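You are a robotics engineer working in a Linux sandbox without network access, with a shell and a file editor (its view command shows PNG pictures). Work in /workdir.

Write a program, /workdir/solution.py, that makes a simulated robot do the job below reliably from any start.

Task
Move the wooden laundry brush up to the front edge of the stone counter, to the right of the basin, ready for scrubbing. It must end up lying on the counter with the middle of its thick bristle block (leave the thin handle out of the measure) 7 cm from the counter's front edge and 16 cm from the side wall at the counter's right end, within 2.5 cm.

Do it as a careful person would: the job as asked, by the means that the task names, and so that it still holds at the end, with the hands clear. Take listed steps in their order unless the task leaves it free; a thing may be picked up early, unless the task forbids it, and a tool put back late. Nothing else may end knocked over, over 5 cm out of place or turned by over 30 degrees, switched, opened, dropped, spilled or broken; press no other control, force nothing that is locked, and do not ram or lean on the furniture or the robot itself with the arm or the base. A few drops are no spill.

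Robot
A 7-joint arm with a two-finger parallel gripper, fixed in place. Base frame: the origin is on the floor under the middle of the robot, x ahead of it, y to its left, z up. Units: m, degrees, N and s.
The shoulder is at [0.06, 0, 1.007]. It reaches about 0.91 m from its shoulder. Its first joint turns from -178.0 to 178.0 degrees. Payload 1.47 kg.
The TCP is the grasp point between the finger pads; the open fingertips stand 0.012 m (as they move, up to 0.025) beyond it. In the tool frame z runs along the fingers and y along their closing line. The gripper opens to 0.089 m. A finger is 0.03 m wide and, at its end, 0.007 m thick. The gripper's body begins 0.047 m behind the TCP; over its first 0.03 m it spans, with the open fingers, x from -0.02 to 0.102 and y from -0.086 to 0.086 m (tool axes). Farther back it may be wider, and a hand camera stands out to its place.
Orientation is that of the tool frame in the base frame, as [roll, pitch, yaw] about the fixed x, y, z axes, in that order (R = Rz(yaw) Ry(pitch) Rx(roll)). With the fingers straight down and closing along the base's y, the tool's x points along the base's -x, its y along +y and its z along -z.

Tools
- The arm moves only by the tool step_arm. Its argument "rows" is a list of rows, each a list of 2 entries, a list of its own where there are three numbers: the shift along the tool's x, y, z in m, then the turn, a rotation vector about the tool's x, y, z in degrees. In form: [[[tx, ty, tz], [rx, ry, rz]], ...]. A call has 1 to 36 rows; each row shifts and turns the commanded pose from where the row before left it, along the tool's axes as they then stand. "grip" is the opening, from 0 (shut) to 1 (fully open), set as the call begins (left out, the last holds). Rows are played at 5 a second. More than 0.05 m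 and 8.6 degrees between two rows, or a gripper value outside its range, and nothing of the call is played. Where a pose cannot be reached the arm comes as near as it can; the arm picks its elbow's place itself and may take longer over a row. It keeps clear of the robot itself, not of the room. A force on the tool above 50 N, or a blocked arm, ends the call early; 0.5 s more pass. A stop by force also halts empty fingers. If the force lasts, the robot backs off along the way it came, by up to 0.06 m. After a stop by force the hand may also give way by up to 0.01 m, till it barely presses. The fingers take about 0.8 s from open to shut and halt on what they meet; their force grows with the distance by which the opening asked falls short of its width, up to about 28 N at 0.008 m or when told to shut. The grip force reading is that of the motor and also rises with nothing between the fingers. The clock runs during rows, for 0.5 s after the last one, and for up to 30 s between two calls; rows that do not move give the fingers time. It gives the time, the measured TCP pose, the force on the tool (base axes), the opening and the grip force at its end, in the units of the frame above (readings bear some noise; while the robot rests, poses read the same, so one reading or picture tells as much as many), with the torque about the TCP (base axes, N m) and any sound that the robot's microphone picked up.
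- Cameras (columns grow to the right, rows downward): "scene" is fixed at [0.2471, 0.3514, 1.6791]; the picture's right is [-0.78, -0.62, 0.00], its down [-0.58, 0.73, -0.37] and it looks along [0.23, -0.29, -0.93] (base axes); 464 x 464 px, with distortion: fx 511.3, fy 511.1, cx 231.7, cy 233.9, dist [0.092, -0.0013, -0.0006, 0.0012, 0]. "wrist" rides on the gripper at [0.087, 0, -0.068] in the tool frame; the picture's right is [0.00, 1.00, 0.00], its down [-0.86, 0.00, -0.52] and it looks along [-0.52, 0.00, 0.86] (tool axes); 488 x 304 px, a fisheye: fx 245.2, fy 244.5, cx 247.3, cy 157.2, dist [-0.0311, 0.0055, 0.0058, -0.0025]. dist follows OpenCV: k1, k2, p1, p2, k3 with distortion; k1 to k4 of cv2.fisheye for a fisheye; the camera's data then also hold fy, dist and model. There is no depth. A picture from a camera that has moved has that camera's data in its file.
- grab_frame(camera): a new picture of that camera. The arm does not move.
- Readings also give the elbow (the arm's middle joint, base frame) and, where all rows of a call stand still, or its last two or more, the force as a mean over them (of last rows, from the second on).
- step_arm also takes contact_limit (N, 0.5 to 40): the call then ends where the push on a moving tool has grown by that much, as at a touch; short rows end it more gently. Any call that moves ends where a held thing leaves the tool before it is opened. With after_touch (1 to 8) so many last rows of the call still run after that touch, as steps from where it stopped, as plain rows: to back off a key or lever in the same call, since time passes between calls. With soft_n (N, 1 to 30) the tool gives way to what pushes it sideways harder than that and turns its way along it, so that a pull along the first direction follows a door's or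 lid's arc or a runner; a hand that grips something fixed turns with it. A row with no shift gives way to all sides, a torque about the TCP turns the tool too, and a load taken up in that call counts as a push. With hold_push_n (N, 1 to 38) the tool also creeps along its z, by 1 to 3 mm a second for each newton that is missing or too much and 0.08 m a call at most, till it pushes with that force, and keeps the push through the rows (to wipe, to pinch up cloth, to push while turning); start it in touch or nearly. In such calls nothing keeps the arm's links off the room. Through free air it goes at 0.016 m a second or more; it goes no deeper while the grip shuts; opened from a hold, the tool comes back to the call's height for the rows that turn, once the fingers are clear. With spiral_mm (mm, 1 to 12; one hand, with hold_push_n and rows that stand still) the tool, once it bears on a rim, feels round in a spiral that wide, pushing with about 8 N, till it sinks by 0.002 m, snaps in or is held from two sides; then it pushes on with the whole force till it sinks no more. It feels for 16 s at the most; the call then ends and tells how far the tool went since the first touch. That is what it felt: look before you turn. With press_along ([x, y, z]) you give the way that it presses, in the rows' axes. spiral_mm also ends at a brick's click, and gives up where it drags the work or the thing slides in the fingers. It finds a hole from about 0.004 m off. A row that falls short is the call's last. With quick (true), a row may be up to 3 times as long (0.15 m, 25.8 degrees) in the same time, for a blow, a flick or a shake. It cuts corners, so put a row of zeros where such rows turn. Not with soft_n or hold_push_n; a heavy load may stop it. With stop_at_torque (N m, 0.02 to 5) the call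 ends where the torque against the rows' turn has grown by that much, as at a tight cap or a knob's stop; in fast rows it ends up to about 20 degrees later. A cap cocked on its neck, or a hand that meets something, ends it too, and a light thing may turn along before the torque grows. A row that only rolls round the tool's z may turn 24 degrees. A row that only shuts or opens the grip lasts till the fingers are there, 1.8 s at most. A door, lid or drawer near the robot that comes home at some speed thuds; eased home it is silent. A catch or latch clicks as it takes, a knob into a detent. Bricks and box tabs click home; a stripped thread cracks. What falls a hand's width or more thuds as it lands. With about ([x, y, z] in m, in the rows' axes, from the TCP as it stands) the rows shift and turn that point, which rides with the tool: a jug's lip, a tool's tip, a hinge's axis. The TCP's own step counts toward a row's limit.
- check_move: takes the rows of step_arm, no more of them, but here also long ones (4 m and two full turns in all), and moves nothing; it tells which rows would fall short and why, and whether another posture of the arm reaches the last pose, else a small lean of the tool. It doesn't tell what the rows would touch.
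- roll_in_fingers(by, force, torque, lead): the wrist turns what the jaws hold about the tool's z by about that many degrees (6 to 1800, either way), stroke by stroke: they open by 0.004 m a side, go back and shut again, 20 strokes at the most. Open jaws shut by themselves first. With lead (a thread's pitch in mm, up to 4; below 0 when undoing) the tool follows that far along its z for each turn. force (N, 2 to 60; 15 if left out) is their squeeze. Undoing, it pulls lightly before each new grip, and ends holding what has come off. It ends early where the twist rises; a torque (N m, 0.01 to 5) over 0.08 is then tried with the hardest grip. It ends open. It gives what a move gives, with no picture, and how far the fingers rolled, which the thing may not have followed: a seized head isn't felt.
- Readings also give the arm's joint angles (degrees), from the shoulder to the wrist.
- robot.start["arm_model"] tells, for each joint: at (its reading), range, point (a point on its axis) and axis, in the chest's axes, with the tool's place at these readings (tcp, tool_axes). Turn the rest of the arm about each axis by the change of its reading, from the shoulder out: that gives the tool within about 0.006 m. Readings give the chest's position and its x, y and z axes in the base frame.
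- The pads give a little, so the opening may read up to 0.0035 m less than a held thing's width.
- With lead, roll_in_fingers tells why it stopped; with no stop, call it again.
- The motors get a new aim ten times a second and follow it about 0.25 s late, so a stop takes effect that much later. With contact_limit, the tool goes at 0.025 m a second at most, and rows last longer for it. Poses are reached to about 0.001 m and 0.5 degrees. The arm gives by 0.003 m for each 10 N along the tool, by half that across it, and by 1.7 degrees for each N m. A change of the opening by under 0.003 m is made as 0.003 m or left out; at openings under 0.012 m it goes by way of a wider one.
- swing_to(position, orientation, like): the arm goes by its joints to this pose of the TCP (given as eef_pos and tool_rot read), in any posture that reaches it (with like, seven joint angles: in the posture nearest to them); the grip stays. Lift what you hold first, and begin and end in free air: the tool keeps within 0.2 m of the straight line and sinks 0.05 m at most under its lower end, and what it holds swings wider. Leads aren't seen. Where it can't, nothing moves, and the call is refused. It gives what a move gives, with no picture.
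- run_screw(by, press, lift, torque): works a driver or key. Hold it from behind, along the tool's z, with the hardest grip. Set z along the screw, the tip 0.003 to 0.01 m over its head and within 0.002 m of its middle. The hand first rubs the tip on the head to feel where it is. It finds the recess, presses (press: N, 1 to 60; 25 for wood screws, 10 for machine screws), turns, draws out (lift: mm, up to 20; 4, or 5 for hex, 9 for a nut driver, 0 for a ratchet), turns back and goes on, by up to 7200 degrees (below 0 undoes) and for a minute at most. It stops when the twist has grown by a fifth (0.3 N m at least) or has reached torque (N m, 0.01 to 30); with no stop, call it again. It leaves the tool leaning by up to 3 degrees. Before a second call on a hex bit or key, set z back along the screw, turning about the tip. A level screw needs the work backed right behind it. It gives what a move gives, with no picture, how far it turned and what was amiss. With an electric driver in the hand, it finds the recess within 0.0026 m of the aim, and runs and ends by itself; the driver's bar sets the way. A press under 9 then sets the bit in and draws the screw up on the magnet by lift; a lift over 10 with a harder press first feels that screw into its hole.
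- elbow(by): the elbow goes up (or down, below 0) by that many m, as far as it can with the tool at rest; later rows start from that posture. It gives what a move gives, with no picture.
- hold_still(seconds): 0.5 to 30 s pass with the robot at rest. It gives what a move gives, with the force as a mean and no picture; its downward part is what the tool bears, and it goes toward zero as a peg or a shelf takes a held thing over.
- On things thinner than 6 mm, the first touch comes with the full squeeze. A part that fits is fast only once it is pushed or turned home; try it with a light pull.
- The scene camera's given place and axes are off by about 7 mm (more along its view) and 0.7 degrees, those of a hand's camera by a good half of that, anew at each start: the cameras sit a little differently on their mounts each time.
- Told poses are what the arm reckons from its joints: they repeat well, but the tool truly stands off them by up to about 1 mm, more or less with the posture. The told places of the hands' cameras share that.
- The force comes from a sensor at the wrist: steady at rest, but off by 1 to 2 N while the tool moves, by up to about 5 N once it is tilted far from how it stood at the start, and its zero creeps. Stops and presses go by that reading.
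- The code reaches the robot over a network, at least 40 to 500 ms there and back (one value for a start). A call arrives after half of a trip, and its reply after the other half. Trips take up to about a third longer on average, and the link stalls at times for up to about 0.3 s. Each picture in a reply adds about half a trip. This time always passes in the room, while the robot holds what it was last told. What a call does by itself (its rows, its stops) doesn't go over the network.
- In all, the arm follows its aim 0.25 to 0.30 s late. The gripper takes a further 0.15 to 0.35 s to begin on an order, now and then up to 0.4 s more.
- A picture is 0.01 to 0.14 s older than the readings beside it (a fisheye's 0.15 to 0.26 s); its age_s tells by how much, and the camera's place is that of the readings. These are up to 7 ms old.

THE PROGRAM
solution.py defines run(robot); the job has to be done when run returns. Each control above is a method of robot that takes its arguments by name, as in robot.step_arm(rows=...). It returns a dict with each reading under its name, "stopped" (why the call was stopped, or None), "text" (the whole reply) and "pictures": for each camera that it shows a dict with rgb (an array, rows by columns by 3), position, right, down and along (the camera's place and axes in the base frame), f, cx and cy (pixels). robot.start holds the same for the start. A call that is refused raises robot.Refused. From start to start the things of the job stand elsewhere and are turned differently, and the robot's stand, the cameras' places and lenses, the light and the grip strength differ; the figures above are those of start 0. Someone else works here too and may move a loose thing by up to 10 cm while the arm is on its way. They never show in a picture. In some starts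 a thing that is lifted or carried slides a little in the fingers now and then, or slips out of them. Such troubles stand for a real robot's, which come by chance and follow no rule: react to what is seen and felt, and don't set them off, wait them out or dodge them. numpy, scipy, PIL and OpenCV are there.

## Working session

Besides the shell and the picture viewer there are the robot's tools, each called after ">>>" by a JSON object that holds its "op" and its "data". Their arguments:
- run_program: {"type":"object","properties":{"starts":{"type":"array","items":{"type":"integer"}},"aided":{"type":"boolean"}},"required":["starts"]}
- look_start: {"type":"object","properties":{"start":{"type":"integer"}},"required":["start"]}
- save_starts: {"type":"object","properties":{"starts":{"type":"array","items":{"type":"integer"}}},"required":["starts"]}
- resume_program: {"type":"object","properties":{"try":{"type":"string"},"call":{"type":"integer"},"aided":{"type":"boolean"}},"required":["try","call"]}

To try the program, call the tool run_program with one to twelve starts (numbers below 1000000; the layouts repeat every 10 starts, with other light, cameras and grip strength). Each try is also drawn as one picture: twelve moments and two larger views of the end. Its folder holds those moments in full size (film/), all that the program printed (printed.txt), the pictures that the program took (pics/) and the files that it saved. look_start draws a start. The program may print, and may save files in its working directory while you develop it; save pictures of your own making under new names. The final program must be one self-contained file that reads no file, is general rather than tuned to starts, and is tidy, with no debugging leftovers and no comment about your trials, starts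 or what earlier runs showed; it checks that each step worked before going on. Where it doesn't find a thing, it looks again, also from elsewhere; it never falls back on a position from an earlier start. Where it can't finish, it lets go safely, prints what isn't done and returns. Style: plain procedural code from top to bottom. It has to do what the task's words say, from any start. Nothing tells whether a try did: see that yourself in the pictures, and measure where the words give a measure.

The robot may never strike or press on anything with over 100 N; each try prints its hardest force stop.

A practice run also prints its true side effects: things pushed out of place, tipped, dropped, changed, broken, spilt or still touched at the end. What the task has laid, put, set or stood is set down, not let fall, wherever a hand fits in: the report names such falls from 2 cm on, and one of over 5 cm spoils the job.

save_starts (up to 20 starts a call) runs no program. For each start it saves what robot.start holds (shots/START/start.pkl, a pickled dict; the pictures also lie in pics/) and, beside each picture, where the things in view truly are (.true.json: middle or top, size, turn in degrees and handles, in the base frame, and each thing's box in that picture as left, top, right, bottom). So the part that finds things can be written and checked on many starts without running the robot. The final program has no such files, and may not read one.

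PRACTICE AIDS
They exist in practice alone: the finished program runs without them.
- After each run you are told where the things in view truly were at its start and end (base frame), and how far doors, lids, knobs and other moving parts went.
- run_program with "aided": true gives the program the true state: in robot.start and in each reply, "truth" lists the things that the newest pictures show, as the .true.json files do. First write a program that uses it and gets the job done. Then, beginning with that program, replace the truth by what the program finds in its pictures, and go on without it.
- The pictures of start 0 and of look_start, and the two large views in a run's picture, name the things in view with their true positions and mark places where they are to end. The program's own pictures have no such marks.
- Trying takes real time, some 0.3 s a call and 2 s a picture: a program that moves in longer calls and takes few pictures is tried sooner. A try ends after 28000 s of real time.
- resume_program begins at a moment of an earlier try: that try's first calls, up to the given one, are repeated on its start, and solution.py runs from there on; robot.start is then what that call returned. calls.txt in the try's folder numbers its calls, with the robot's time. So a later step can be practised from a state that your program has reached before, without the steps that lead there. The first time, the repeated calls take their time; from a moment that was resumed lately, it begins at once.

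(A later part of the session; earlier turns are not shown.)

>>> {"op": "run_program", "data": {"starts": [126,9,118], "aided": true}}

```text
start 126: the program ran to its end; ended at 280 s after 92 calls; force stops 0; side effects: none; picture: runs/014_start126/film.png
truly, at the start (base frame, m): wooden laundry brush middle [0.292, 0.571, 0.852], turned 10.0 degrees; stone counter middle [-1.025, 0.64, 0.837], turned 0.0 degrees; pink face wash bottle lid middle [0.204, 0.672, 0.955], turned to 118.0 degrees (shut 0.0, open 150.0); pink face wash bottle middle [0.184, 0.655, 0.888], turned -50.0 degrees; comb middle [0.305, 0.668, 1.199], turned 105.0 degrees; big detergent jug middle [-0.159, 0.323, 0.952], turned -7.0 degrees; toothbrush middle [0.269, 0.702, 0.929], turned -2.0 degrees; tooth glass middle [0.165, 0.712, 0.883], turned 0.0 degrees; basin tap lever middle [-0.069, 0.685, 0.941], turned to -0.0 degrees (shut 0.0, open 28.0); dosing cap middle [0.046, 0.697, 0.864], turned 0.0 degrees; tooth glass middle [0.248, 0.708, 0.883], turned 0.0 degrees; striped scarf middle [-0.03, 0.513, 0.742], its own corners [[-0.098, 0.548, 0.731], [-0.098, 0.523, 0.748], [-0.103, 0.523, 0.701], [-0.103, 0.52, 0.696]], 7% lying open; small wash bowl middle [-0.028, 0.505, 0.747], turned 0.0 degrees; dry shampoo can middle [0.377, 0.708, 0.96], turned 110.0 degrees
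truly, at the end (base frame, m): wooden laundry brush middle [0.314, 0.3, 0.852], turned -1.0 degrees; stone counter middle [-1.025, 0.64, 0.837], turned 0.0 degrees; pink face wash bottle lid middle [0.204, 0.672, 0.955], turned to 118.0 degrees (shut 0.0, open 150.0); pink face wash bottle middle [0.184, 0.655, 0.888], turned -50.0 degrees; toothbrush middle [0.269, 0.702, 0.929], turned -2.0 degrees; comb middle [0.305, 0.668, 1.199], turned 105.0 degrees; dry shampoo can middle [0.377, 0.708, 0.96], turned 110.0 degrees; big detergent jug middle [-0.159, 0.323, 0.952], turned -7.0 degrees; tooth glass middle [0.248, 0.708, 0.883], turned 0.0 degrees; tooth glass middle [0.165, 0.712, 0.883], turned 0.0 degrees
truly, parts that move: pink face wash bottle lid turns from 0 (shut) to 150 (open) degrees: 118 at the start, 118 to 118 on the way, 118 at the end; basin tap lever turns from 0 (shut) to 28 (open) degrees: -0 at the start, -0 to -0 on the way, -0 at the end
fit [0.4462 0.2387 0.834 ] -0.5 0.74 0.4
see 0.189 0.324 10 m0.86; see 0.181 0.326 8 m0.93; touch 0.8623; around 0.002 m0.88; shut 0.0367 [0.0, 0.0, 0.5]; 
PUT 0.26 0.345: see 0.263 0.348 8 m0.93; see 0.263 0.346 8 m0.94; touch 0.8673; around 0.001 m0.91; shut 0.0385 [-0.4, 0.6, 0.8]; down 0.8772 0.0385; [('wooden', [0.316, 0.305], -1.0, 0), ('pink f', [0.184, 0.655], -50.0, 0), ('dry sh', [0.377, 0.708], 110.0, 0), ('tooth ', [0.248, 0.708], 0.0, 0), ('tooth ', [0.165, 0.712], 0.0, 0)]
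see 0.158 0.066 -1 m0.93; see 0.157 0.066 0 m0.93; touch 0.8551; around 0.001 m0.83; shut 0.0335 [0.2, -0.3, 0.3]; 
PUT 0.2 0.365: see 0.201 0.372 9 m0.92; see 0.201 0.371 9 m0.94; touch 0.8695; around 0.001 m0.92; shut 0.0393 [-0.1, -0.5, 1.4]; down 0.879 0.0393; [('wooden', [0.314, 0.299], -1.0, 0), ('pink f', [0.184, 0.655], -50.0, 0), ('dry sh', [0.377, 0.708], 110.0, 0), ('tooth ', [0.248, 0.708], 0.0, 0), ('tooth ', [0.165, 0.712], 0.0, 0)]
see 0.160 0.060 0 m0.93; see 0.161 0.061 -2 m0.93; touch 0.855; around 0.001 m0.84; shut 0.0335 [0.1, 0.1, -0.1]; 
PUT 0.14 0.4: see 0.139 0.405 8 m0.94; see 0.138 0.405 8 m0.92; touch 0.8693; around 0.002 m0.90; shut 0.0393 [0.0, 0.2, 2.1]; down 0.8787 0.0393; [('wooden', [0.314, 0.3], -1.0, 0), ('pink f', [0.184, 0.655], -50.0, 0), ('dry sh', [0.377, 0.708], 110.0, 0), ('tooth ', [0.248, 0.708], 0.0, 0), ('tooth ', [0.165, 0.712], 0.0, 0)]

start 9: the program ran to its end; ended at 310 s after 95 calls; force stops 0; side effects: none; picture: runs/014_start9/film.png
truly, at the start (base frame, m): wooden laundry brush middle [0.539, -0.241, 0.852], turned -80.0 degrees; stone counter middle [0.64, 1.025, 0.837], turned -90.0 degrees; detergent jug cap middle [0.327, 0.188, 1.076], turned -97.0 degrees; big detergent jug middle [0.323, 0.159, 0.952], turned -97.0 degrees; pink face wash bottle lid middle [0.672, -0.191, 0.955], turned to 118.0 degrees (shut 0.0, open 150.0); pink face wash bottle middle [0.655, -0.171, 0.888], turned -140.0 degrees; basin tap lever middle [0.685, 0.069, 0.941], turned to -0.0 degrees (shut 0.0, open 28.0); striped scarf middle [0.513, 0.03, 0.742], its own corners [[0.548, 0.098, 0.731], [0.523, 0.098, 0.748], [0.523, 0.103, 0.701], [0.521, 0.103, 0.696]], 7% lying open; silicone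 face scrubber middle [0.365, -0.438, 1.309], turned 180.0 degrees; small wash bowl middle [0.505, 0.028, 0.747], turned -90.0 degrees; dosing cap middle [0.697, -0.033, 0.864], turned -90.0 degrees; toothbrush middle [0.702, -0.256, 0.929], turned -92.0 degrees; tooth glass middle [0.712, -0.152, 0.883], turned -90.0 degrees; spare key middle [0.475, -0.438, 1.291], turned 180.0 degrees; tooth glass middle [0.708, -0.235, 0.883], turned -90.0 degrees
truly, at the end (base frame, m): wooden laundry brush middle [0.299, -0.303, 0.852], turned -90.0 degrees; stone counter middle [0.64, 1.025, 0.837], turned -90.0 degrees; silicone face scrubber middle [0.365, -0.438, 1.309], turned 180.0 degrees; spare key middle [0.475, -0.438, 1.291], turned 180.0 degrees; pink face wash bottle middle [0.655, -0.171, 0.888], turned -140.0 degrees; toothbrush middle [0.702, -0.256, 0.929], turned -92.0 degrees; dry shampoo can middle [0.708, -0.364, 0.96], turned 20.0 degrees; big detergent jug middle [0.323, 0.159, 0.952], turned -97.0 degrees; tooth glass middle [0.708, -0.235, 0.883], turned -90.0 degrees
truly, parts that move: pink face wash bottle lid turns from 0 (shut) to 150 (open) degrees: 118 at the start, 118 to 118 on the way, 118 at the end; basin tap lever turns from 0 (shut) to 28 (open) degrees: -0 at the start, -0 to -0 on the way, -0 at the end; dry shampoo nozzle slides from 0 (shut) to 4 (open) mm: -0 at the start, -0 to -0 on the way, -0 at the end
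fit [ 0.2375 -0.4486  0.83  ] -90.0 0.79 0.38
see 0.222 0.296 9 m0.92; see 0.222 0.296 9 m0.94; touch 0.8546; around 0.003 m0.91; shut 0.0335 [0.1, 0.0, 0.1]; 
PUT 0.26 0.345: see 0.260 0.350 8 m0.93; see 0.260 0.349 9 m0.94; touch 0.8679; around 0.001 m0.92; shut 0.0387 [1.8, 0.3, 3.0]; down 0.8777 0.0385; [('wooden', [0.299, -0.307], -90.0, 0), ('pink f', [0.655, -0.171], -140.0, 0), ('dry sh', [0.708, -0.364], 20.0, 0), ('tooth ', [0.708, -0.235], -90.0, 0)]
see 0.157 0.059 0 m0.93; see 0.124 0.151 -4 m0.90; see 0.124 0.153 -4 m0.93; touch 0.8546; around 0.003 m0.90; shut 0.034 [0.1, 0.1, 1.0]; 
PUT 0.2 0.365: see 0.200 0.372 8 m0.92; see 0.200 0.371 8 m0.93; touch 0.8689; around 0.003 m0.92; shut 0.0387 [0.9, 1.0, 2.7]; down 0.8787 0.0387; [('wooden', [0.298, -0.306], -90.0, 0), ('pink f', [0.655, -0.171], -140.0, 0), ('dry sh', [0.708, -0.364], 20.0, 0), ('tooth ', [0.708, -0.235], -90.0, 0)]
see 0.158 0.057 0 m0.93; see 0.158 0.058 0 m0.94; touch 0.8546; around 0.003 m0.91; shut 0.0335 [0.1, 0.1, 0.2]; 
PUT 0.14 0.4: see 0.141 0.407 10 m0.93; see 0.139 0.407 10 m0.93; touch 0.8691; around 0.002 m0.90; shut 0.0387 [0.8, -0.2, 2.8]; down 0.8792 0.0387; [('wooden', [0.299, -0.303], -90.0, 0), ('pink f', [0.655, -0.171], -140.0, 0), ('dry sh', [0.708, -0.364], 20.0, 0), ('tooth ', [0.708, -0.235], -90.0, 0)]

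start 118: the program ran to its end; ended at 297 s after 94 calls; force stops 0; side effects: none; picture: runs/014_start118/film.png
truly, at the start (base frame, m): wooden laundry brush middle [0.341, 0.566, 0.852], turned 10.0 degrees; stone counter middle [-1.025, 0.64, 0.837], turned 0.0 degrees; pink face wash bottle lid middle [0.148, 0.672, 0.955], turned to 118.0 degrees (shut 0.0, open 150.0); comb middle [0.305, 0.668, 1.199], turned 105.0 degrees; pink face wash bottle middle [0.128, 0.655, 0.888], turned -50.0 degrees; dry shampoo nozzle middle [0.321, 0.708, 1.094], slid to -0.0 (shut 0.0, open 0.004); toothbrush middle [0.213, 0.702, 0.929], turned -2.0 degrees; basin tap lever middle [-0.069, 0.685, 0.941], turned to -0.0 degrees (shut 0.0, open 28.0); tooth glass middle [0.109, 0.712, 0.883], turned 0.0 degrees; dry shampoo can middle [0.321, 0.708, 0.96], turned 110.0 degrees; tooth glass middle [0.192, 0.708, 0.883], turned 0.0 degrees; big detergent jug middle [-0.159, 0.323, 0.952], turned -7.0 degrees; spare key middle [0.438, 0.475, 1.291], turned -90.0 degrees; dosing cap middle [-0.01, 0.697, 0.864], turned 0.0 degrees; striped scarf middle [-0.03, 0.513, 0.742], its own corners [[-0.098, 0.548, 0.731], [-0.098, 0.523, 0.748], [-0.103, 0.523, 0.701], [-0.103, 0.52, 0.696]], 7% lying open; small wash bowl middle [-0.028, 0.505, 0.747], turned 0.0 degrees
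truly, at the end (base frame, m): wooden laundry brush middle [0.304, 0.3, 0.852], turned 0.0 degrees; stone counter middle [-1.025, 0.64, 0.837], turned 0.0 degrees; spare key middle [0.438, 0.475, 1.291], turned -90.0 degrees; pink face wash bottle lid middle [0.148, 0.672, 0.955], turned to 118.0 degrees (shut 0.0, open 150.0); pink face wash bottle middle [0.128, 0.655, 0.888], turned -50.0 degrees; toothbrush middle [0.213, 0.702, 0.929], turned -2.0 degrees; dry shampoo can middle [0.321, 0.71, 0.96], turned 110.0 degrees; comb middle [0.305, 0.668, 1.199], turned 105.0 degrees; big detergent jug middle [-0.159, 0.323, 0.952], turned -7.0 degrees; tooth glass middle [0.192, 0.708, 0.883], turned 0.0 degrees
truly, parts that move: pink face wash bottle lid turns from 0 (shut) to 150 (open) degrees: 118 at the start, 118 to 118 on the way, 118 at the end; dry shampoo nozzle slides from 0 (shut) to 4 (open) mm: -0 at the start, -0 to -0 on the way, -0 at the end; basin tap lever turns from 0 (shut) to 28 (open) degrees: -0 at the start, -0 to -0 on the way, -0 at the end
fit [0.4478 0.2394 0.832 ] 0.1 0.77 0.44
see 0.130 0.322 12 m0.81; see 0.121 0.323 9 m0.94; touch 0.8616; around 0.002 m0.89; shut 0.0365 [0.0, -0.4, 0.3]; 
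PUT 0.26 0.345: see 0.262 0.346 9 m0.94; see 0.262 0.347 9 m0.94; touch 0.8674; around 0.001 m0.93; shut 0.0389 [-0.2, -0.2, 2.0]; down 0.8771 0.0384; [('wooden', [0.305, 0.302], 0.0, 0), ('pink f', [0.128, 0.655], -50.0, 0), ('dry sh', [0.321, 0.708], 110.0, 0), ('tooth ', [0.192, 0.708], 0.0, 0)]
see 0.159 0.060 0 m0.93; see 0.134 0.123 0 m0.94; see 0.134 0.124 0 m0.94; touch 0.8548; around 0.004 m0.89; shut 0.0341 [0.0, -0.2, 1.2]; 
PUT 0.2 0.365: see 0.199 0.371 9 m0.93; see 0.199 0.372 9 m0.94; touch 0.8693; around 0.000 m0.92; shut 0.0391 [-0.3, -0.6, 2.4]; down 0.8793 0.0391; [('wooden', [0.306, 0.299], 0.0, 0), ('pink f', [0.128, 0.655], -50.0, 0), ('dry sh', [0.321, 0.708], 110.0, 0), ('tooth ', [0.192, 0.708], 0.0, 0)]
see 0.158 0.058 0 m0.93; see 0.158 0.059 -1 m0.94; touch 0.8552; around 0.001 m0.90; shut 0.0336 [-0.3, -0.2, 0.3]; 
PUT 0.14 0.4: see 0.139 0.405 8 m0.94; see 0.137 0.406 8 m0.95; touch 0.8692; around 0.001 m0.92; shut 0.0389 [-0.5, 1.1, 2.2]; down 0.8798 0.0389; [('wooden', [0.304, 0.3], 0.0, 0), ('pink f', [0.128, 0.655], -50.0, 0), ('dry sh', [0.321, 0.71], 110.0, 0), ('tooth ', [0.192, 0.708], 0.0, 0)]
```

```bash
cd /workdir && wc -l dev/full.py solution.py && cat dev/full.py
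```

```text
  544 dev/full.py
  570 solution.py
 1114 total
"""Moves the laundry brush to its place near the counter's front edge, right of the basin.

Lengths are in metres and angles in radians. The counter is described by the corner where its
front edge meets the side wall, and by the direction of that edge toward the wall. The brush is
described by the point of the counter under its block's middle, and by the way its handle points.
"""
import cv2
import numpy as np
from scipy.spatial.transform import Rotation

FROM_WALL, FROM_EDGE = 0.16, 0.07
CLOSE_ENOUGH = 0.012
ATTEMPTS = 8

BLOCK_LENGTH, BLOCK_WIDTH = 0.118, 0.034
HANDLE_LENGTH, HANDLE_WIDTH = 0.042, 0.018
WOOD_LOW, WOOD_HIGH = 0.017, 0.030
USUAL_HEIGHT, USUAL_UPSTAND = 0.85, 0.05
FREE_DEPTH, MOST_LEAN = 0.30, np.radians(24)

UP = np.array([0.0, 0.0, 1.0])
SHOULDER = np.array([0.06, 0.0, 0.0])
STILL = [[0, 0, 0], [0, 0, 0]]
OPEN, AJAR, SHUT = 1.0, 0.73, 0.0
HOVER, CARRY_HEIGHT = 0.075, 0.012
TUCKED, LOW, HIGH, TWIST = 0.29, USUAL_HEIGHT + 0.23, USUAL_HEIGHT + 0.295, np.radians(145)


# ---------------------------------------------------------------- geometry

def unit(angle):
    return np.stack([np.cos(angle), np.sin(angle), np.zeros_like(angle, dtype=float)], axis=-1)


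def wrap(angle):
    return (angle + np.pi) % (2 * np.pi) - np.pi


def polar(point):
    """Reach and bearing of a point from the shoulder."""
    x, y = (point - SHOULDER)[:2]
    return np.hypot(x, y), np.arctan2(y, x)


def spot(counter, from_wall, from_edge, height=0.0):
    angle = counter["angle"]
    return counter["corner"] - from_wall * unit(angle) + from_edge * unit(angle + np.pi / 2) + height * UP


def distances(counter, point):
    """How far a point is from the side wall and from the front edge."""
    offset, angle = point - counter["corner"], counter["angle"]
    return np.array([-offset @ unit(angle), offset @ unit(angle + np.pi / 2)])


def hand(heading, pitch=0.0, roll=0.0):
    """Fingers down and closing across the heading; the hand camera looks along the heading."""
    return Rotation.from_euler("xyz", [roll, pitch, heading]) * Rotation.from_euler("y", np.pi)


def pose(now):
    return np.array(now["eef_pos"]), Rotation.from_euler("xyz", now["tool_rot"], degrees=True)


def stance(now):
    """Reach, bearing and height of the hand, and the last joint's angle with the elbow on top."""
    position, rotation = pose(now)
    reach, bearing = polar(position)
    x, y, _ = rotation.apply([1, 0, 0])
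    joint = np.radians(now["joint angles"][6])
    return np.array([reach, bearing, position[2], joint + wrap(bearing - np.arctan2(y, x) - joint)])


# ---------------------------------------------------------------- pictures

def prepare(picture):
    """Adds two maps to a picture: how tan each pixel is (wood is, stone isn't) and how light."""
    rgb = cv2.GaussianBlur(picture["rgb"].astype(np.float32), (0, 0), 0.8)
    red, green, blue = cv2.split(rgb + 12)
    tan = np.log(np.minimum(red, green) / blue)
    light = np.log((red + green + blue) / 3)
    glare = rgb[..., 2] > 248
    if glare.any():
        tan[glare] = np.percentile(tan[~glare & (light >= np.median(light[~glare]))], 20)
    fingers = light < np.percentile(light, 90) - 1.35
    tan[cv2.dilate(fingers.astype(np.uint8), np.ones((5, 5), np.uint8)) > 0] = np.nan
    return dict(picture, tan=tan, light=light)


def look(robot, camera="wrist"):
    return prepare(robot.grab_frame(camera=camera)["pictures"][camera])


def project(picture, points):
    """Pixel columns and rows of points in the base frame; negative for those out of sight."""
    axes = np.array([picture["right"], picture["down"], picture["along"]])
    x, y, z = np.moveaxis((points - picture["position"]) @ axes.T, -1, 0)
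    k = picture["dist"]
    side = np.hypot(x, y) + 1e-9
    angle = np.arctan2(side, z)
    if picture["model"] == "fisheye":
        scale = angle * np.polyval([k[3], k[2], k[1], k[0], 1], angle ** 2) / side
        x, y, seen = x * scale, y * scale, angle < 1.1
    else:
        x, y, seen = x / np.maximum(z, 0.01), y / np.maximum(z, 0.01), angle < 0.8
        r2 = x * x + y * y
        scale = np.polyval([k[4], k[1], k[0], 1], r2)
        x, y = (x * scale + 2 * k[2] * x * y + k[3] * (r2 + 2 * x * x),
                y * scale + 2 * k[3] * x * y + k[2] * (r2 + 2 * y * y))
    return (np.where(seen, picture["f"] * x + picture["cx"], -9).astype(np.float32),
            np.where(seen, picture["fy"] * y + picture["cy"], -9).astype(np.float32))


def sample(picture, points):
    """Tan and light at a 2D array of points; NaN where the picture doesn't show them."""
    columns, rows = project(picture, points)
    return [cv2.remap(picture[name], columns, rows, cv2.INTER_LINEAR, borderValue=np.nan)
            for name in ("tan", "light")]


def grid(origin, angle, along, across):
    """Level points round origin: columns step along the given direction, rows across it."""
    return origin + along[None, :, None] * unit(angle) + across[:, None, None] * unit(angle + np.pi / 2)


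# ---------------------------------------------------------------- finding the brush

def patch_means(values, size, offset):
    """For each cell, the mean over a patch of that size and offset (in cells); NaN if mostly unseen."""
    shift = np.float32([[1, 0, -offset[0]], [0, 1, -offset[1]]])
    seen = np.isfinite(values)
    total, share = (cv2.warpAffine(cv2.blur(layer.astype(np.float32), size), shift, values.shape[::-1])
                    for layer in (np.where(seen, values, 0), seen))
    return np.where(share > 0.3, total / np.maximum(share, 0.3), np.nan)


def tan_bars(picture, around, span):
    """Place and direction of the few things within span that look most like a tan bar."""
    steps = np.arange(-span, span, 0.005)
    found = []
    for angle in np.radians(np.arange(0, 180, 7.5)):
        points = grid(around, angle, steps, steps)
        tan = sample(picture, points + WOOD_HIGH * UP)[0]
        contrasts = []
        for along in (-7, 0, 7):
            inside, left, right = (patch_means(tan, (7, 3), (along, across)) for across in (0, 7, -7))
            contrasts.append(inside - np.fmax(left, right))
        score = np.tanh(np.nan_to_num(contrasts, nan=0.02) / 0.1).mean(axis=0)
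        peaks = (score == cv2.dilate(score, np.ones((15, 15), np.uint8))) & (score > 0.25)
        found += [(value, point, angle) for value, point in zip(score[peaks], points[peaks])]
    bars = []
    for _, point, angle in sorted(found, key=lambda item: -item[0]):
        if len(bars) < 6 and all(np.linalg.norm(point - other) > 0.04 for other, _ in bars):
            bars.append((point, angle))
    return bars


def brush_outline():
    """Points on the brush's outline seen from above, each with its outward direction."""
    end, tip = BLOCK_LENGTH / 2, BLOCK_LENGTH / 2 + HANDLE_LENGTH
    marks = [(-end, y, -1, 0) for y in np.linspace(-0.01, 0.01, 10)]
    marks += [(tip, y, 1, 0) for y in np.linspace(-0.004, 0.004, 4)]
    for side in (-1, 1):
        marks += [(x, side * BLOCK_WIDTH / 2, 0, side) for x in np.linspace(-0.05, 0.05, 14)]
        marks += [(x, side * HANDLE_WIDTH / 2, 0, side) for x in np.linspace(end + 0.012, tip - 0.006, 7)]
        marks += [(end, side * y, 1, 0) for y in (0.013, 0.014)]
    return np.array(marks)


def outline_match(picture, middles, angles, gap):
    """For each place of the brush: how surely it is tanner just inside its outline than outside, up to 1."""
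    outline = brush_outline()
    axes = np.stack([unit(angles), unit(angles + np.pi / 2)], axis=1)
    points, outward = middles[:, None] + outline[:, :2] @ axes, outline[:, 2:] @ axes
    facing = ((picture["position"] - points) * outward).sum(axis=2) > 0
    points[..., 2] += np.where(facing, WOOD_LOW, WOOD_HIGH)
    inner, outer = (sample(picture, points + offset * outward)[0] for offset in (-gap, gap))
    steps = np.tanh((inner - outer) / 0.1)
    return np.nansum(steps, axis=1) / np.maximum(np.isfinite(steps).sum(axis=1), 0.6 * len(outline))


def is_wooden(picture, middle, angle):
    """Tells wood from bright yellow things, which stand out from the stone much more."""
    top, ground = (sample(picture, grid(middle + WOOD_HIGH * UP, angle, np.linspace(-0.05, 0.05, 20), across))[0]
                   for across in (np.linspace(-0.008, 0.008, 5), np.array([-0.06, -0.04, 0.04, 0.06])))
    top, ground = top[np.isfinite(top)], ground[np.isfinite(ground)]
    return min(len(top), len(ground)) > 10 and np.median(top) - np.median(ground) < 0.35


def fit_brush(picture, point, angle):
    """Fits the brush's outline to a tan bar, from coarse to fine, with some play in its height."""
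    sight = picture["position"] - point
    axes = np.array([unit(angle), unit(angle + np.pi / 2), sight / sight[2]])
    best = np.zeros(4)
    for gap, spans, counts in ((0.007, (0.064, 0.016, 0.014, 0.35), (17, 9, 3, 11)),
                               (0.004, (0.012, 0.004, 0.014, 0.07), (9, 5, 7, 5)),
                               (0.004, (0.003, 0.002, 0.004, 0.02), (7, 5, 5, 5))):
        ranges = [np.linspace(-span, span, count) for span, count in zip(spans, counts)]
        trials = best + np.stack(np.meshgrid(*ranges), axis=-1).reshape(-1, 4)
        matches = outline_match(picture, point + trials[:, :3] @ axes, angle + trials[:, 3], gap)
        winner = np.argmax(matches - (trials[:, 2] / 0.08) ** 2)
        best, match = trials[winner], matches[winner]
    middle, angle = point + best[:3] @ axes, angle + best[3]
    return {"middle": np.append(middle[:2], point[2]), "angle": angle,
            "match": match if is_wooden(picture, middle, angle) else 0.0}


def find_brush(picture, around, span, least=0.74):
    """The brush within span of a point on the counter, or None if nothing matches well enough."""
    fits = [fit_brush(picture, point, angle + turn)
            for point, angle in tan_bars(picture, around, span) for turn in (0, np.pi)]
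    global ALL; ALL = sorted(fits, key=lambda fit: -fit["match"])  #dbg
    return max((fit for fit in fits if fit["match"] > least), key=lambda fit: fit["match"], default=None)


# ---------------------------------------------------------------- finding the counter

def edge_strength(picture, origin, outward, offsets, along, drop):
    """For level lines at these offsets from origin: how clearly the stone ends there, up to 1.

    Past the line the colour turns tan and, where the surface drops away, darker.
    """
    gap = 2 * (offsets[1] - offsets[0])
    wider = np.concatenate([offsets[:2] - gap, offsets, offsets[-2:] + gap])
    tan, light = sample(picture, grid(origin, outward, wider, along))
    tanner, darker = tan[:, 4:] - tan[:, :-4], light[:, :-4] - light[:, 4:]
    if drop:
        steps = np.tanh(np.nan_to_num(tanner) / 0.15 + darker / 0.6)
        steps[np.isnan(tan[:, :-4])] = np.nan
    else:
        steps = np.tanh((tanner - 0.08 * np.abs(darker)) / 0.08)
    return np.nansum(steps, axis=0) / np.maximum(np.isfinite(steps).sum(axis=0), 0.5 * len(along))


def rough_counter(picture, point, heading):
    """The counter round a point on it, from one picture and with usual heights."""
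    fronts, walls = np.arange(0.02, 0.55, 0.003), np.arange(0.02, 0.42, 0.003)
    guesses = []
    for angle in heading + np.radians(np.arange(-36, 37)):
        front = edge_strength(picture, point, angle - np.pi / 2, fronts, np.linspace(-0.2, 0.1, 40), True)
        wall = edge_strength(picture, point + USUAL_UPSTAND * UP, angle, walls, np.linspace(-0.24, 0.1, 40), False)
        corner = point + walls[wall.argmax()] * unit(angle) + fronts[front.argmax()] * unit(angle - np.pi / 2)
        guesses.append({"corner": corner, "angle": angle, "edge": front.max(), "wall": wall.max()})
    return max(guesses, key=lambda guess: guess["edge"] + guess["wall"])


def fit_line(pictures, origin, outward, along, drop, heights, turns):
    """Strength, turn, offset and height of the level line near origin on which all pictures agree."""
    offsets = np.arange(-0.06, 0.06, 0.002)
    lines = []
    for turn in turns:
        for height in heights:
            strength = np.mean([edge_strength(picture, origin + height * UP, outward + turn, offsets, along, drop)
                                for picture in pictures], axis=0)
            lines.append((strength.max(), turn, offsets[strength.argmax()], height))
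    return max(lines)


def fit_counter(pictures, counter):
    """Triangulates the front edge, then the line where the stone's upstand meets the side wall."""
    for turn_step, height_step, count in ((1.0, 0.006, 10), (0.25, 0.002, 5)):
        middle, angle = spot(counter, 0.18, 0.0), counter["angle"]
        edge, turn, offset, height = fit_line(
            pictures, middle, angle - np.pi / 2, np.linspace(-0.15, 0.13, 40), True,
            height_step * np.arange(-count, count + 1), np.radians(turn_step * np.arange(-4, 5)))
        angle += turn
        corner = middle + 0.18 * unit(angle) + offset * unit(angle - np.pi / 2) + height * UP
        counter = {"corner": corner, "angle": angle}
    wall, _, offset, _ = fit_line(pictures, corner, angle, np.linspace(0.015, 0.32, 60), False,
                                  np.arange(0.03, 0.081, 0.002), [0.0])
    return {"corner": corner + offset * unit(angle), "angle": angle, "edge": edge, "wall": wall}


def is_clear(counter):
    return counter["edge"] > 0.45 and counter["wall"] > 0.2


# ---------------------------------------------------------------- moving

def move(robot, now, path, step=0.03, limit=10, **options):
    """Takes the hand through these poses, stopping at a push of limit newtons. True if it got there."""
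    position, rotation = pose(now)
    rows = []
    for next_position, next_rotation in path:
        shift, turn = next_position - position, (rotation.inv() * next_rotation).as_rotvec()
        count = int(max(np.linalg.norm(shift) / step, np.degrees(np.linalg.norm(turn)) / 8)) + 1
        for i in range(count):
            axes = rotation * Rotation.from_rotvec(turn * i / count)
            rows.append([axes.inv().apply(shift / count).tolist(), np.degrees(turn / count).tolist()])
        position, rotation = next_position, next_rotation
    rows += [STILL, STILL]
    for i in range(0, len(rows), 36):
        now.update(robot.step_arm(rows=rows[i:i + 36], contact_limit=limit, **options))
        if now["stopped"]:
            if step > 0.003: print("stop", np.round(stance(now), 2), now["stopped"][:90])  #dbg
            return False
    if np.linalg.norm(pose(now)[0] - position) > 0.006: print("short", np.round(stance(now), 2), now["joint angles"])  #dbg
    return (np.linalg.norm(pose(now)[0] - position) < 0.006
            and (pose(now)[1].inv() * rotation).magnitude() < np.radians(4))


def glide(robot, now, reach=None, bearing=None, height=None, twist=None):
    """Changes the given parts of the stance evenly, so that the hand goes round the shoulder."""
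    start = stance(now)
    end = [old if new is None else new for old, new in zip(start, (reach, bearing, height, twist))]
    count = 1 + int(max(abs(end[1] - start[1]) / 0.15, abs(end[3] - start[3]) / 1.0))
    path = [(SHOULDER + r * unit(b) + z * UP, hand(b - t - np.pi))
            for r, b, z, t in np.linspace(start, end, count + 1)[1:]]
    return move(robot, now, path)


def draw_back(robot, now, distance):
    """Draws the hand back along its fingers."""
    position, rotation = pose(now)
    return move(robot, now, [(position + rotation.apply([0, 0, -distance]), rotation)], limit=25)


def feel_for(robot, now, position, rotation):
    """Creeps toward a pose. True if the hand met something on the way."""
    move(robot, now, [(position, rotation)], step=0.0025, limit=4)
    return bool(now["stopped"])


def set_grip(robot, now, grip):
    now.update(robot.step_arm(rows=[STILL], grip=grip))


def holds_brush(now):
    return 0.7 * BLOCK_WIDTH < now["grip_width"] < 1.4 * BLOCK_WIDTH


def raise_elbow(robot, now):
    """True if the elbow got on top, False if the robot's own stand keeps it out to the left."""
    now.update(robot.elbow(by=0.2))
    return (np.array(now["elbow"]) - SHOULDER) @ unit(stance(now)[1] + np.pi / 2) < 0.1


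# ---------------------------------------------------------------- steps of the job

def first_sight(robot, now):
    """The brush's rough place. Where the arm hides it, the hand draws in and turns for another look."""
    ahead = SHOULDER + np.array([0.35, 0.0, USUAL_HEIGHT])
    pictures = [prepare(picture) for picture in robot.start["pictures"].values()]
    for least in (0.81, 0.79, 0.77, 0.75):
        found = [brush for brush in (find_brush(picture, ahead, 0.75, least) for picture in pictures) if brush]
        if found:
            return max(found, key=lambda brush: brush["match"])["middle"]
        reach, _, _, twist = stance(now)
        glide(robot, now, reach=max(reach - 0.05, min(reach, TUCKED)), twist=twist - np.sign(twist) * np.radians(15))
        pictures = [look(robot, "scene"), look(robot, "wrist")]
    return None


def pass_wall_end(robot, now, bearing):
    """Swings the shut hand to this bearing close to the body, to pass the end of the side wall.

    The hand draws in further where it touches something, and lets out where the robot is in its own way.
    """
    set_grip(robot, now, SHUT)
    reach, _, height, twist = stance(now)
    reach, height, twist = min(reach, TUCKED), min(height, LOW), np.clip(twist, -TWIST, TWIST)
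    for _ in range(8):
        if (glide(robot, now, reach=reach, height=height, twist=twist)
                and (raise_elbow(robot, now) or reach > TUCKED + 0.01)
                and glide(robot, now, bearing=bearing)):
            return True
        reach += -0.02 if now["stopped"] else 0.015
    return False


def go_to_overview(robot, now, point):
    """Takes the hand from its start to above the counter, short of the brush, with the wrist unwound."""
    reach, bearing = polar(point)
    reach, bearing = min(reach - 0.17, 0.46), bearing + np.radians(8)
    if stance(now)[1] < bearing - np.radians(20) and not pass_wall_end(robot, now, bearing - np.radians(20)):
        return False
    if stance(now)[1] > bearing and not glide(robot, now, height=HIGH):
        return False
    if not glide(robot, now, twist=np.clip(stance(now)[3], -TWIST, TWIST)):
        return False
    raise_elbow(robot, now)
    if not glide(robot, now, reach=reach, bearing=bearing):
        return False
    raise_elbow(robot, now)
    set_grip(robot, now, OPEN)
    return glide(robot, now, height=USUAL_HEIGHT + 0.25, twist=np.radians(-104)) and raise_elbow(robot, now)


def survey_counter(robot, now, point):
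    """Measures the counter from three views; None if its edge and the wall never show clearly."""
    reach, bearing, height, twist = stance(now)
    for inward, turn in ((0.0, 0.0), (0.04, 0.2), (0.02, -0.2), (-0.02, 0.0)):
        if not glide(robot, now, reach - inward, bearing, height, twist + turn):
            continue
        pictures = [look(robot)]
        counter = rough_counter(pictures[0], point, bearing - twist - np.pi)
        if not is_clear(counter): print("rough", np.round(counter["corner"], 3), round(np.degrees(counter["angle"]), 1), round(counter["edge"], 2), round(counter["wall"], 2))  #dbg
        if not is_clear(counter):
            continue
        for place, pitch in (((0.21, 0.03, 0.22), 0.0), ((0.23 + inward, 0.18, 0.11), np.radians(-12))):
            if move(robot, now, [(spot(counter, *place), hand(counter["angle"], pitch))]):
                pictures.append(look(robot))
        counter = fit_counter(pictures, counter)
        print("fit", np.round(counter["corner"], 4), round(np.degrees(counter["angle"]), 1), round(counter["edge"], 2), round(counter["wall"], 2))  #dbg
        if len(pictures) == 3 and is_clear(counter):
            return counter
    return None


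def see_brush(robot, counter):
    """The brush, if the hand camera now shows it on the counter."""
    brush = find_brush(look(robot), spot(counter, 0.22, 0.24), 0.36)
    print("see %.3f %.3f %d m%.2f" % (*distances(counter, brush["middle"]), np.degrees(wrap(brush["angle"] - counter["angle"])), brush["match"]) if brush else "unseen", end="; ")  #dbg
    return brush if brush and distances(counter, brush["middle"]).min() > 0.01 else None


def search_brush(robot, now, counter):
    """Looks for the brush from where the hand is, then from other places over the counter."""
    brush = see_brush(robot, counter)
    for from_edge, height, turn in ((0.24, 0.17, 0), (0.10, 0.20, 0), (0.20, 0.20, -40), (0.20, 0.20, 20)):
        if brush:
            break
        move(robot, now, [(spot(counter, 0.22, from_edge, height), hand(counter["angle"] + np.radians(turn)))])
        brush = see_brush(robot, counter)
    return brush


def grasp_pose(counter, brush, back):
    """The pose that takes the block at its middle, drawn back along the fingers by back.

    Near the back the hand leans forward, clear of the shelf and of what stands under it.
    Returns the position, and the heading, pitch and roll.
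    """
    heading = brush["angle"]
    if np.cos(polar(brush["middle"])[1] - heading - np.radians(105)) < 0:
        heading += np.pi
    lean = np.interp(distances(counter, brush["middle"])[1], (FREE_DEPTH, FREE_DEPTH + 0.055), (0, MOST_LEAN))
    askew = heading - counter["angle"]
    angles = heading, -lean * np.sin(askew), lean * np.cos(askew)
    return brush["middle"] + 0.02 * UP + hand(*angles).apply([0, 0, -0.009 - 0.016 * lean - back]), angles


def agrees(brush, other, distance):
    return (np.linalg.norm(brush["middle"] - other["middle"]) < distance
            and abs(wrap(brush["angle"] - other["angle"])) < np.radians(10))


def hover_over(robot, now, counter, brush):
    """Follows the brush with the open hand until two looks agree; None if it is lost from sight."""
    for _ in range(4):
        position, angles = grasp_pose(counter, brush, HOVER)
        if not move(robot, now, [(position, hand(*angles))], grip=AJAR):
            return None
        seen = see_brush(robot, counter)
        if seen is None or agrees(seen, brush, 0.012):
            return seen
        brush = seen
    return None


def take(robot, now, counter, brush):
    """Feels for the counter with a finger on either side of the block, and grips it if it is still there."""
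    above, angles = grasp_pose(counter, brush, 0.05)
    below = grasp_pose(counter, brush, -0.035)[0]
    if not (move(robot, now, [(above, hand(*angles))], limit=5) and feel_for(robot, now, below, hand(*angles))):
        return False
    print("touch", now["eef_pos"][2], end="; ")  #dbg
    room_to_shut = 0.009 - 0.012 * abs(angles[2])
    if not draw_back(robot, now, room_to_shut) or pose(now)[0][2] > grasp_pose(counter, brush, 0.028)[0][2]:
        return False
    seen = fit_brush(look(robot), brush["middle"], brush["angle"])
    print("around %.3f m%.2f" % (np.linalg.norm(seen["middle"] - brush["middle"]), seen["match"]), end="; ")  #dbg
    if seen["match"] < 0.6 or not agrees(seen, brush, 0.011):
        return False
    set_grip(robot, now, SHUT)
    print("shut", now["grip_width"], now["ft_force"], end="; ")  #dbg
    return holds_brush(now)


def set_down(robot, now):
    """Lowers the held brush. True once the counter bears it."""
    position, rotation = pose(now)
    return feel_for(robot, now, position - (CARRY_HEIGHT + 0.018) * UP, rotation)


def carry(robot, now, counter, brush):
    """Carries the brush just above the counter and sets it down at its place, parallel to the edge.

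    If the way is blocked it is set down where it is; with nothing under it there, where it was taken.
    """
    position, rotation = pose(now)
    lifted = position + CARRY_HEIGHT * UP
    target = np.append(spot(counter, FROM_WALL, FROM_EDGE)[:2], lifted[2])
    pitch = grasp_pose(counter, brush, 0.0)[1][1]
    if move(robot, now, [(lifted, rotation)], step=0.004, limit=25) and holds_brush(now):
        move(robot, now, [(target, hand(counter["angle"], pitch))])
    if holds_brush(now) and not set_down(robot, now):
        move(robot, now, [(np.append(pose(now)[0][:2], lifted[2]), pose(now)[1]), (lifted, rotation)])
        set_down(robot, now)
    print("down", now["eef_pos"][2], now["grip_width"], end="; ")  #dbg


def let_go(robot, now):
    set_grip(robot, now, AJAR)
    draw_back(robot, now, 0.13)


def move_brush(robot, now):
    """Does the job. Returns None when the brush is seen at its place, else what is amiss."""
    point = first_sight(robot, now)
    if point is None:
        return "the brush was not found"
    if not any(go_to_overview(robot, now, point) for _ in range(2)):
        return "the arm could not get over the counter"
    counter = survey_counter(robot, now, point)
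    if counter is None:
        return "the counter's front edge and the side wall were not found"
    goal = spot(counter, FROM_WALL, FROM_EDGE)
    for attempts_left in range(ATTEMPTS, -1, -1):
        brush = search_brush(robot, now, counter)
        if brush is None:
            return "the brush is not to be seen on the counter"
        miss = np.linalg.norm(brush["middle"] - goal)
        if miss < CLOSE_ENOUGH:
            return None
        if attempts_left == 0:
            return f"the brush still lies {100 * miss:.1f} cm from its place"
        brush = hover_over(robot, now, counter, brush)
        if brush:
            if take(robot, now, counter, brush):
                carry(robot, now, counter, brush)
            let_go(robot, now)


def run(robot):
    now = dict(robot.start)
    try:
        amiss = move_brush(robot, now)
    except robot.Refused as refusal:
        amiss = f"a call was refused ({refusal})"
        if holds_brush(now):
            set_down(robot, now)
            let_go(robot, now)
    print(f"Not done: {amiss}." if amiss else "Done: the brush lies at its place.")
```

```bash
cd /workdir && ls; ls dev; cat dev/ev.py; diff dev/full.py solution.py
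```

```text
dev
pics
runs
shots
solution.py
start0
a.png
aided.py
b.png
common.py
ev.py
full.py
kin.py
o1.txt
o2.txt
pic.py
sheet.py
sheet0.png
sheet10.png
sheet15.png
sheet5.png
t1.py
t2.py
t3.py
t4.py
t5.py
t6.py
t7.py
t8.py
vision.py
import sys,numpy as np
C={0:(-.237,1.283,-45),1:(-.273,1.248,-45)}
sys.path.insert(0,'/workdir/dev')
from common import load,cframe
for a in sys.argv[1:]:
    s,x,y,t=map(float,a.split(','));o,u,v=cframe(load(int(s)%10)[1])
    m=np.array([x,y])-0.021*np.array([np.cos(np.radians(t)),np.sin(np.radians(t))])-o
    print(int(s),'wall %.1f cm, edge %.1f cm, miss %.1f cm'%(-m@u*100,m@v*100,100*np.hypot(m@u+.16,m@v-.07)))
544a545,570
> 
> 
> def run(robot):
>     now = dict(robot.start)
>     point = first_sight(robot, now); go_to_overview(robot, now, point); counter = survey_counter(robot, now, point)
>     def fetch():
>         for _ in range(4):
>             brush = search_brush(robot, now, counter)
>             brush = brush and hover_over(robot, now, counter, brush)
>             if brush and take(robot, now, counter, brush): return brush
>             let_go(robot, now)
>     last = None
>     for w, e in ((0.26, 0.345), (0.20, 0.365), (0.14, 0.40)):
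>         brush = fetch()
>         position, rotation = pose(now)
>         there = {"middle": spot(counter, w, e), "angle": counter["angle"] + np.radians(8)}
>         p, angles = grasp_pose(counter, there, 0.0)
>         p[2] = position[2] + 0.022
>         move(robot, now, [(position + 0.022 * UP, rotation), (p - 0.08 * unit(counter["angle"] + np.pi / 2), hand(*angles)), (p, hand(*angles))])
>         set_down(robot, now); let_go(robot, now)
>         print("\nPUT", w, e, end=": ")
>         brush = fetch()
>         if not brush: return
>         carry(robot, now, counter, brush); let_go(robot, now)
>         T = robot.grab_frame(camera="wrist")["truth"]
>         print([(t["name"][:6], t["centre"][:2], t["yaw"], t["tilt"]) for t in T if t["name"][:6] in ("wooden", "pink f", "dry sh", "tooth ") and "tilt" in t])
```

```bash
cd /workdir && ls runs; for d in runs/*; do ls $d | head -3 >/dev/null; done; grep -rho "shut [0-9.]*" runs/*/*/printed.txt | sort | uniq -c; cat runs/014*/*/printed.txt
```

```text
002_start1
005_start0
005_start1
006_start10
006_start18
006_start2
006_start6
006_start7
006_start9
007_start10
007_start18
007_start9
008_start10
008_start12
008_start18
008_start27
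008_start38
008_start49
009_start10
009_start11
009_start14
009_start23
009_start25
009_start27
009_start30
009_start31
010_start11
010_start25
010_start31
011_start25
012_start10
012_start12
012_start18
012_start33
012_start38
012_start40
012_start43
012_start48
012_start59
012_start9
013_start101
013_start106
013_start108
013_start111
013_start116
013_start118
013_start121
013_start126
014_start118
014_start126
014_start9grep: runs/*/*/printed.txt: No such file or directory
cat: 'runs/014*/*/printed.txt': No such file or directory
```

```bash
cd /workdir && ls runs/014_start9; for d in runs/012* runs/013* runs/014*; do echo "$d: $(grep -o 'shut [0-9.]*\|down [0-9. ]*' $d/printed.txt | tr '\n' ' ')"; done; cat runs/014*/printed.txt
```

```text
calls.txt
film
film.png
pics
printed.txt
solution.py
runs/012_start10: down  
runs/012_start12: down  
runs/012_start18: down  
runs/012_start33: down  
runs/012_start38: down  
runs/012_start40: down  
runs/012_start43: down  
runs/012_start48: down  
runs/012_start59: down  
runs/012_start9: down  
runs/013_start101: down 0.8658 0.0336 
runs/013_start106: down 0.8798 0.0339 
runs/013_start108: down 0.8667 0.0336 
runs/013_start111: down 0.8721 0.034 
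runs/013_start116: down 0.8789 0.034 
runs/013_start118: down 0.8666 0.0336 
runs/013_start121: down 0.8799 0.0339 
runs/013_start126: down 0.8668 0.0335 
runs/014_start118: shut 0.0365 shut 0.0389 down 0.8771 0.0384 shut 0.0341 shut 0.0391 down 0.8793 0.0391 shut 0.0336 shut 0.0389 down 0.8798 0.0389 
runs/014_start126: shut 0.0367 shut 0.0385 down 0.8772 0.0385 shut 0.0335 shut 0.0393 down 0.879 0.0393 shut 0.0335 shut 0.0393 down 0.8787 0.0393 
runs/014_start9: shut 0.0335 shut 0.0387 down 0.8777 0.0385 shut 0.034 shut 0.0387 down 0.8787 0.0387 shut 0.0335 shut 0.0387 down 0.8792 0.0387 
fit [0.4478 0.2394 0.832 ] 0.1 0.77 0.44
see 0.130 0.322 12 m0.81; see 0.121 0.323 9 m0.94; touch 0.8616; around 0.002 m0.89; shut 0.0365 [0.0, -0.4, 0.3]; 
PUT 0.26 0.345: see 0.262 0.346 9 m0.94; see 0.262 0.347 9 m0.94; touch 0.8674; around 0.001 m0.93; shut 0.0389 [-0.2, -0.2, 2.0]; down 0.8771 0.0384; [('wooden', [0.305, 0.302], 0.0, 0), ('pink f', [0.128, 0.655], -50.0, 0), ('dry sh', [0.321, 0.708], 110.0, 0), ('tooth ', [0.192, 0.708], 0.0, 0)]
see 0.159 0.060 0 m0.93; see 0.134 0.123 0 m0.94; see 0.134 0.124 0 m0.94; touch 0.8548; around 0.004 m0.89; shut 0.0341 [0.0, -0.2, 1.2]; 
PUT 0.2 0.365: see 0.199 0.371 9 m0.93; see 0.199 0.372 9 m0.94; touch 0.8693; around 0.000 m0.92; shut 0.0391 [-0.3, -0.6, 2.4]; down 0.8793 0.0391; [('wooden', [0.306, 0.299], 0.0, 0), ('pink f', [0.128, 0.655], -50.0, 0), ('dry sh', [0.321, 0.708], 110.0, 0), ('tooth ', [0.192, 0.708], 0.0, 0)]
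see 0.158 0.058 0 m0.93; see 0.158 0.059 -1 m0.94; touch 0.8552; around 0.001 m0.90; shut 0.0336 [-0.3, -0.2, 0.3]; 
PUT 0.14 0.4: see 0.139 0.405 8 m0.94; see 0.137 0.406 8 m0.95; touch 0.8692; around 0.001 m0.92; shut 0.0389 [-0.5, 1.1, 2.2]; down 0.8798 0.0389; [('wooden', [0.304, 0.3], 0.0, 0), ('pink f', [0.128, 0.655], -50.0, 0), ('dry sh', [0.321, 0.71], 110.0, 0), ('tooth ', [0.192, 0.708], 0.0, 0)]
fit [0.4462 0.2387 0.834 ] -0.5 0.74 0.4
see 0.189 0.324 10 m0.86; see 0.181 0.326 8 m0.93; touch 0.8623; around 0.002 m0.88; shut 0.0367 [0.0, 0.0, 0.5]; 
PUT 0.26 0.345: see 0.263 0.348 8 m0.93; see 0.263 0.346 8 m0.94; touch 0.8673; around 0.001 m0.91; shut 0.0385 [-0.4, 0.6, 0.8]; down 0.8772 0.0385; [('wooden', [0.316, 0.305], -1.0, 0), ('pink f', [0.184, 0.655], -50.0, 0), ('dry sh', [0.377, 0.708], 110.0, 0), ('tooth ', [0.248, 0.708], 0.0, 0), ('tooth ', [0.165, 0.712], 0.0, 0)]
see 0.158 0.066 -1 m0.93; see 0.157 0.066 0 m0.93; touch 0.8551; around 0.001 m0.83; shut 0.0335 [0.2, -0.3, 0.3]; 
PUT 0.2 0.365: see 0.201 0.372 9 m0.92; see 0.201 0.371 9 m0.94; touch 0.8695; around 0.001 m0.92; shut 0.0393 [-0.1, -0.5, 1.4]; down 0.879 0.0393; [('wooden', [0.314, 0.299], -1.0, 0), ('pink f', [0.184, 0.655], -50.0, 0), ('dry sh', [0.377, 0.708], 110.0, 0), ('tooth ', [0.248, 0.708], 0.0, 0), ('tooth ', [0.165, 0.712], 0.0, 0)]
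see 0.160 0.060 0 m0.93; see 0.161 0.061 -2 m0.93; touch 0.855; around 0.001 m0.84; shut 0.0335 [0.1, 0.1, -0.1]; 
PUT 0.14 0.4: see 0.139 0.405 8 m0.94; see 0.138 0.405 8 m0.92; touch 0.8693; around 0.002 m0.90; shut 0.0393 [0.0, 0.2, 2.1]; down 0.8787 0.0393; [('wooden', [0.314, 0.3], -1.0, 0), ('pink f', [0.184, 0.655], -50.0, 0), ('dry sh', [0.377, 0.708], 110.0, 0), ('tooth ', [0.248, 0.708], 0.0, 0), ('tooth ', [0.165, 0.712], 0.0, 0)]
fit [ 0.2375 -0.4486  0.83  ] -90.0 0.79 0.38
see 0.222 0.296 9 m0.92; see 0.222 0.296 9 m0.94; touch 0.8546; around 0.003 m0.91; shut 0.0335 [0.1, 0.0, 0.1]; 
PUT 0.26 0.345: see 0.260 0.350 8 m0.93; see 0.260 0.349 9 m0.94; touch 0.8679; around 0.001 m0.92; shut 0.0387 [1.8, 0.3, 3.0]; down 0.8777 0.0385; [('wooden', [0.299, -0.307], -90.0, 0), ('pink f', [0.655, -0.171], -140.0, 0), ('dry sh', [0.708, -0.364], 20.0, 0), ('tooth ', [0.708, -0.235], -90.0, 0)]
see 0.157 0.059 0 m0.93; see 0.124 0.151 -4 m0.90; see 0.124 0.153 -4 m0.93; touch 0.8546; around 0.003 m0.90; shut 0.034 [0.1, 0.1, 1.0]; 
PUT 0.2 0.365: see 0.200 0.372 8 m0.92; see 0.200 0.371 8 m0.93; touch 0.8689; around 0.003 m0.92; shut 0.0387 [0.9, 1.0, 2.7]; down 0.8787 0.0387; [('wooden', [0.298, -0.306], -90.0, 0), ('pink f', [0.655, -0.171], -140.0, 0), ('dry sh', [0.708, -0.364], 20.0, 0), ('tooth ', [0.708, -0.235], -90.0, 0)]
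see 0.158 0.057 0 m0.93; see 0.158 0.058 0 m0.94; touch 0.8546; around 0.003 m0.91; shut 0.0335 [0.1, 0.1, 0.2]; 
PUT 0.14 0.4: see 0.141 0.407 10 m0.93; see 0.139 0.407 10 m0.93; touch 0.8691; around 0.002 m0.90; shut 0.0387 [0.8, -0.2, 2.8]; down 0.8792 0.0387; [('wooden', [0.299, -0.303], -90.0, 0), ('pink f', [0.655, -0.171], -140.0, 0), ('dry sh', [0.708, -0.364], 20.0, 0), ('tooth ', [0.708, -0.235], -90.0, 0)]
```

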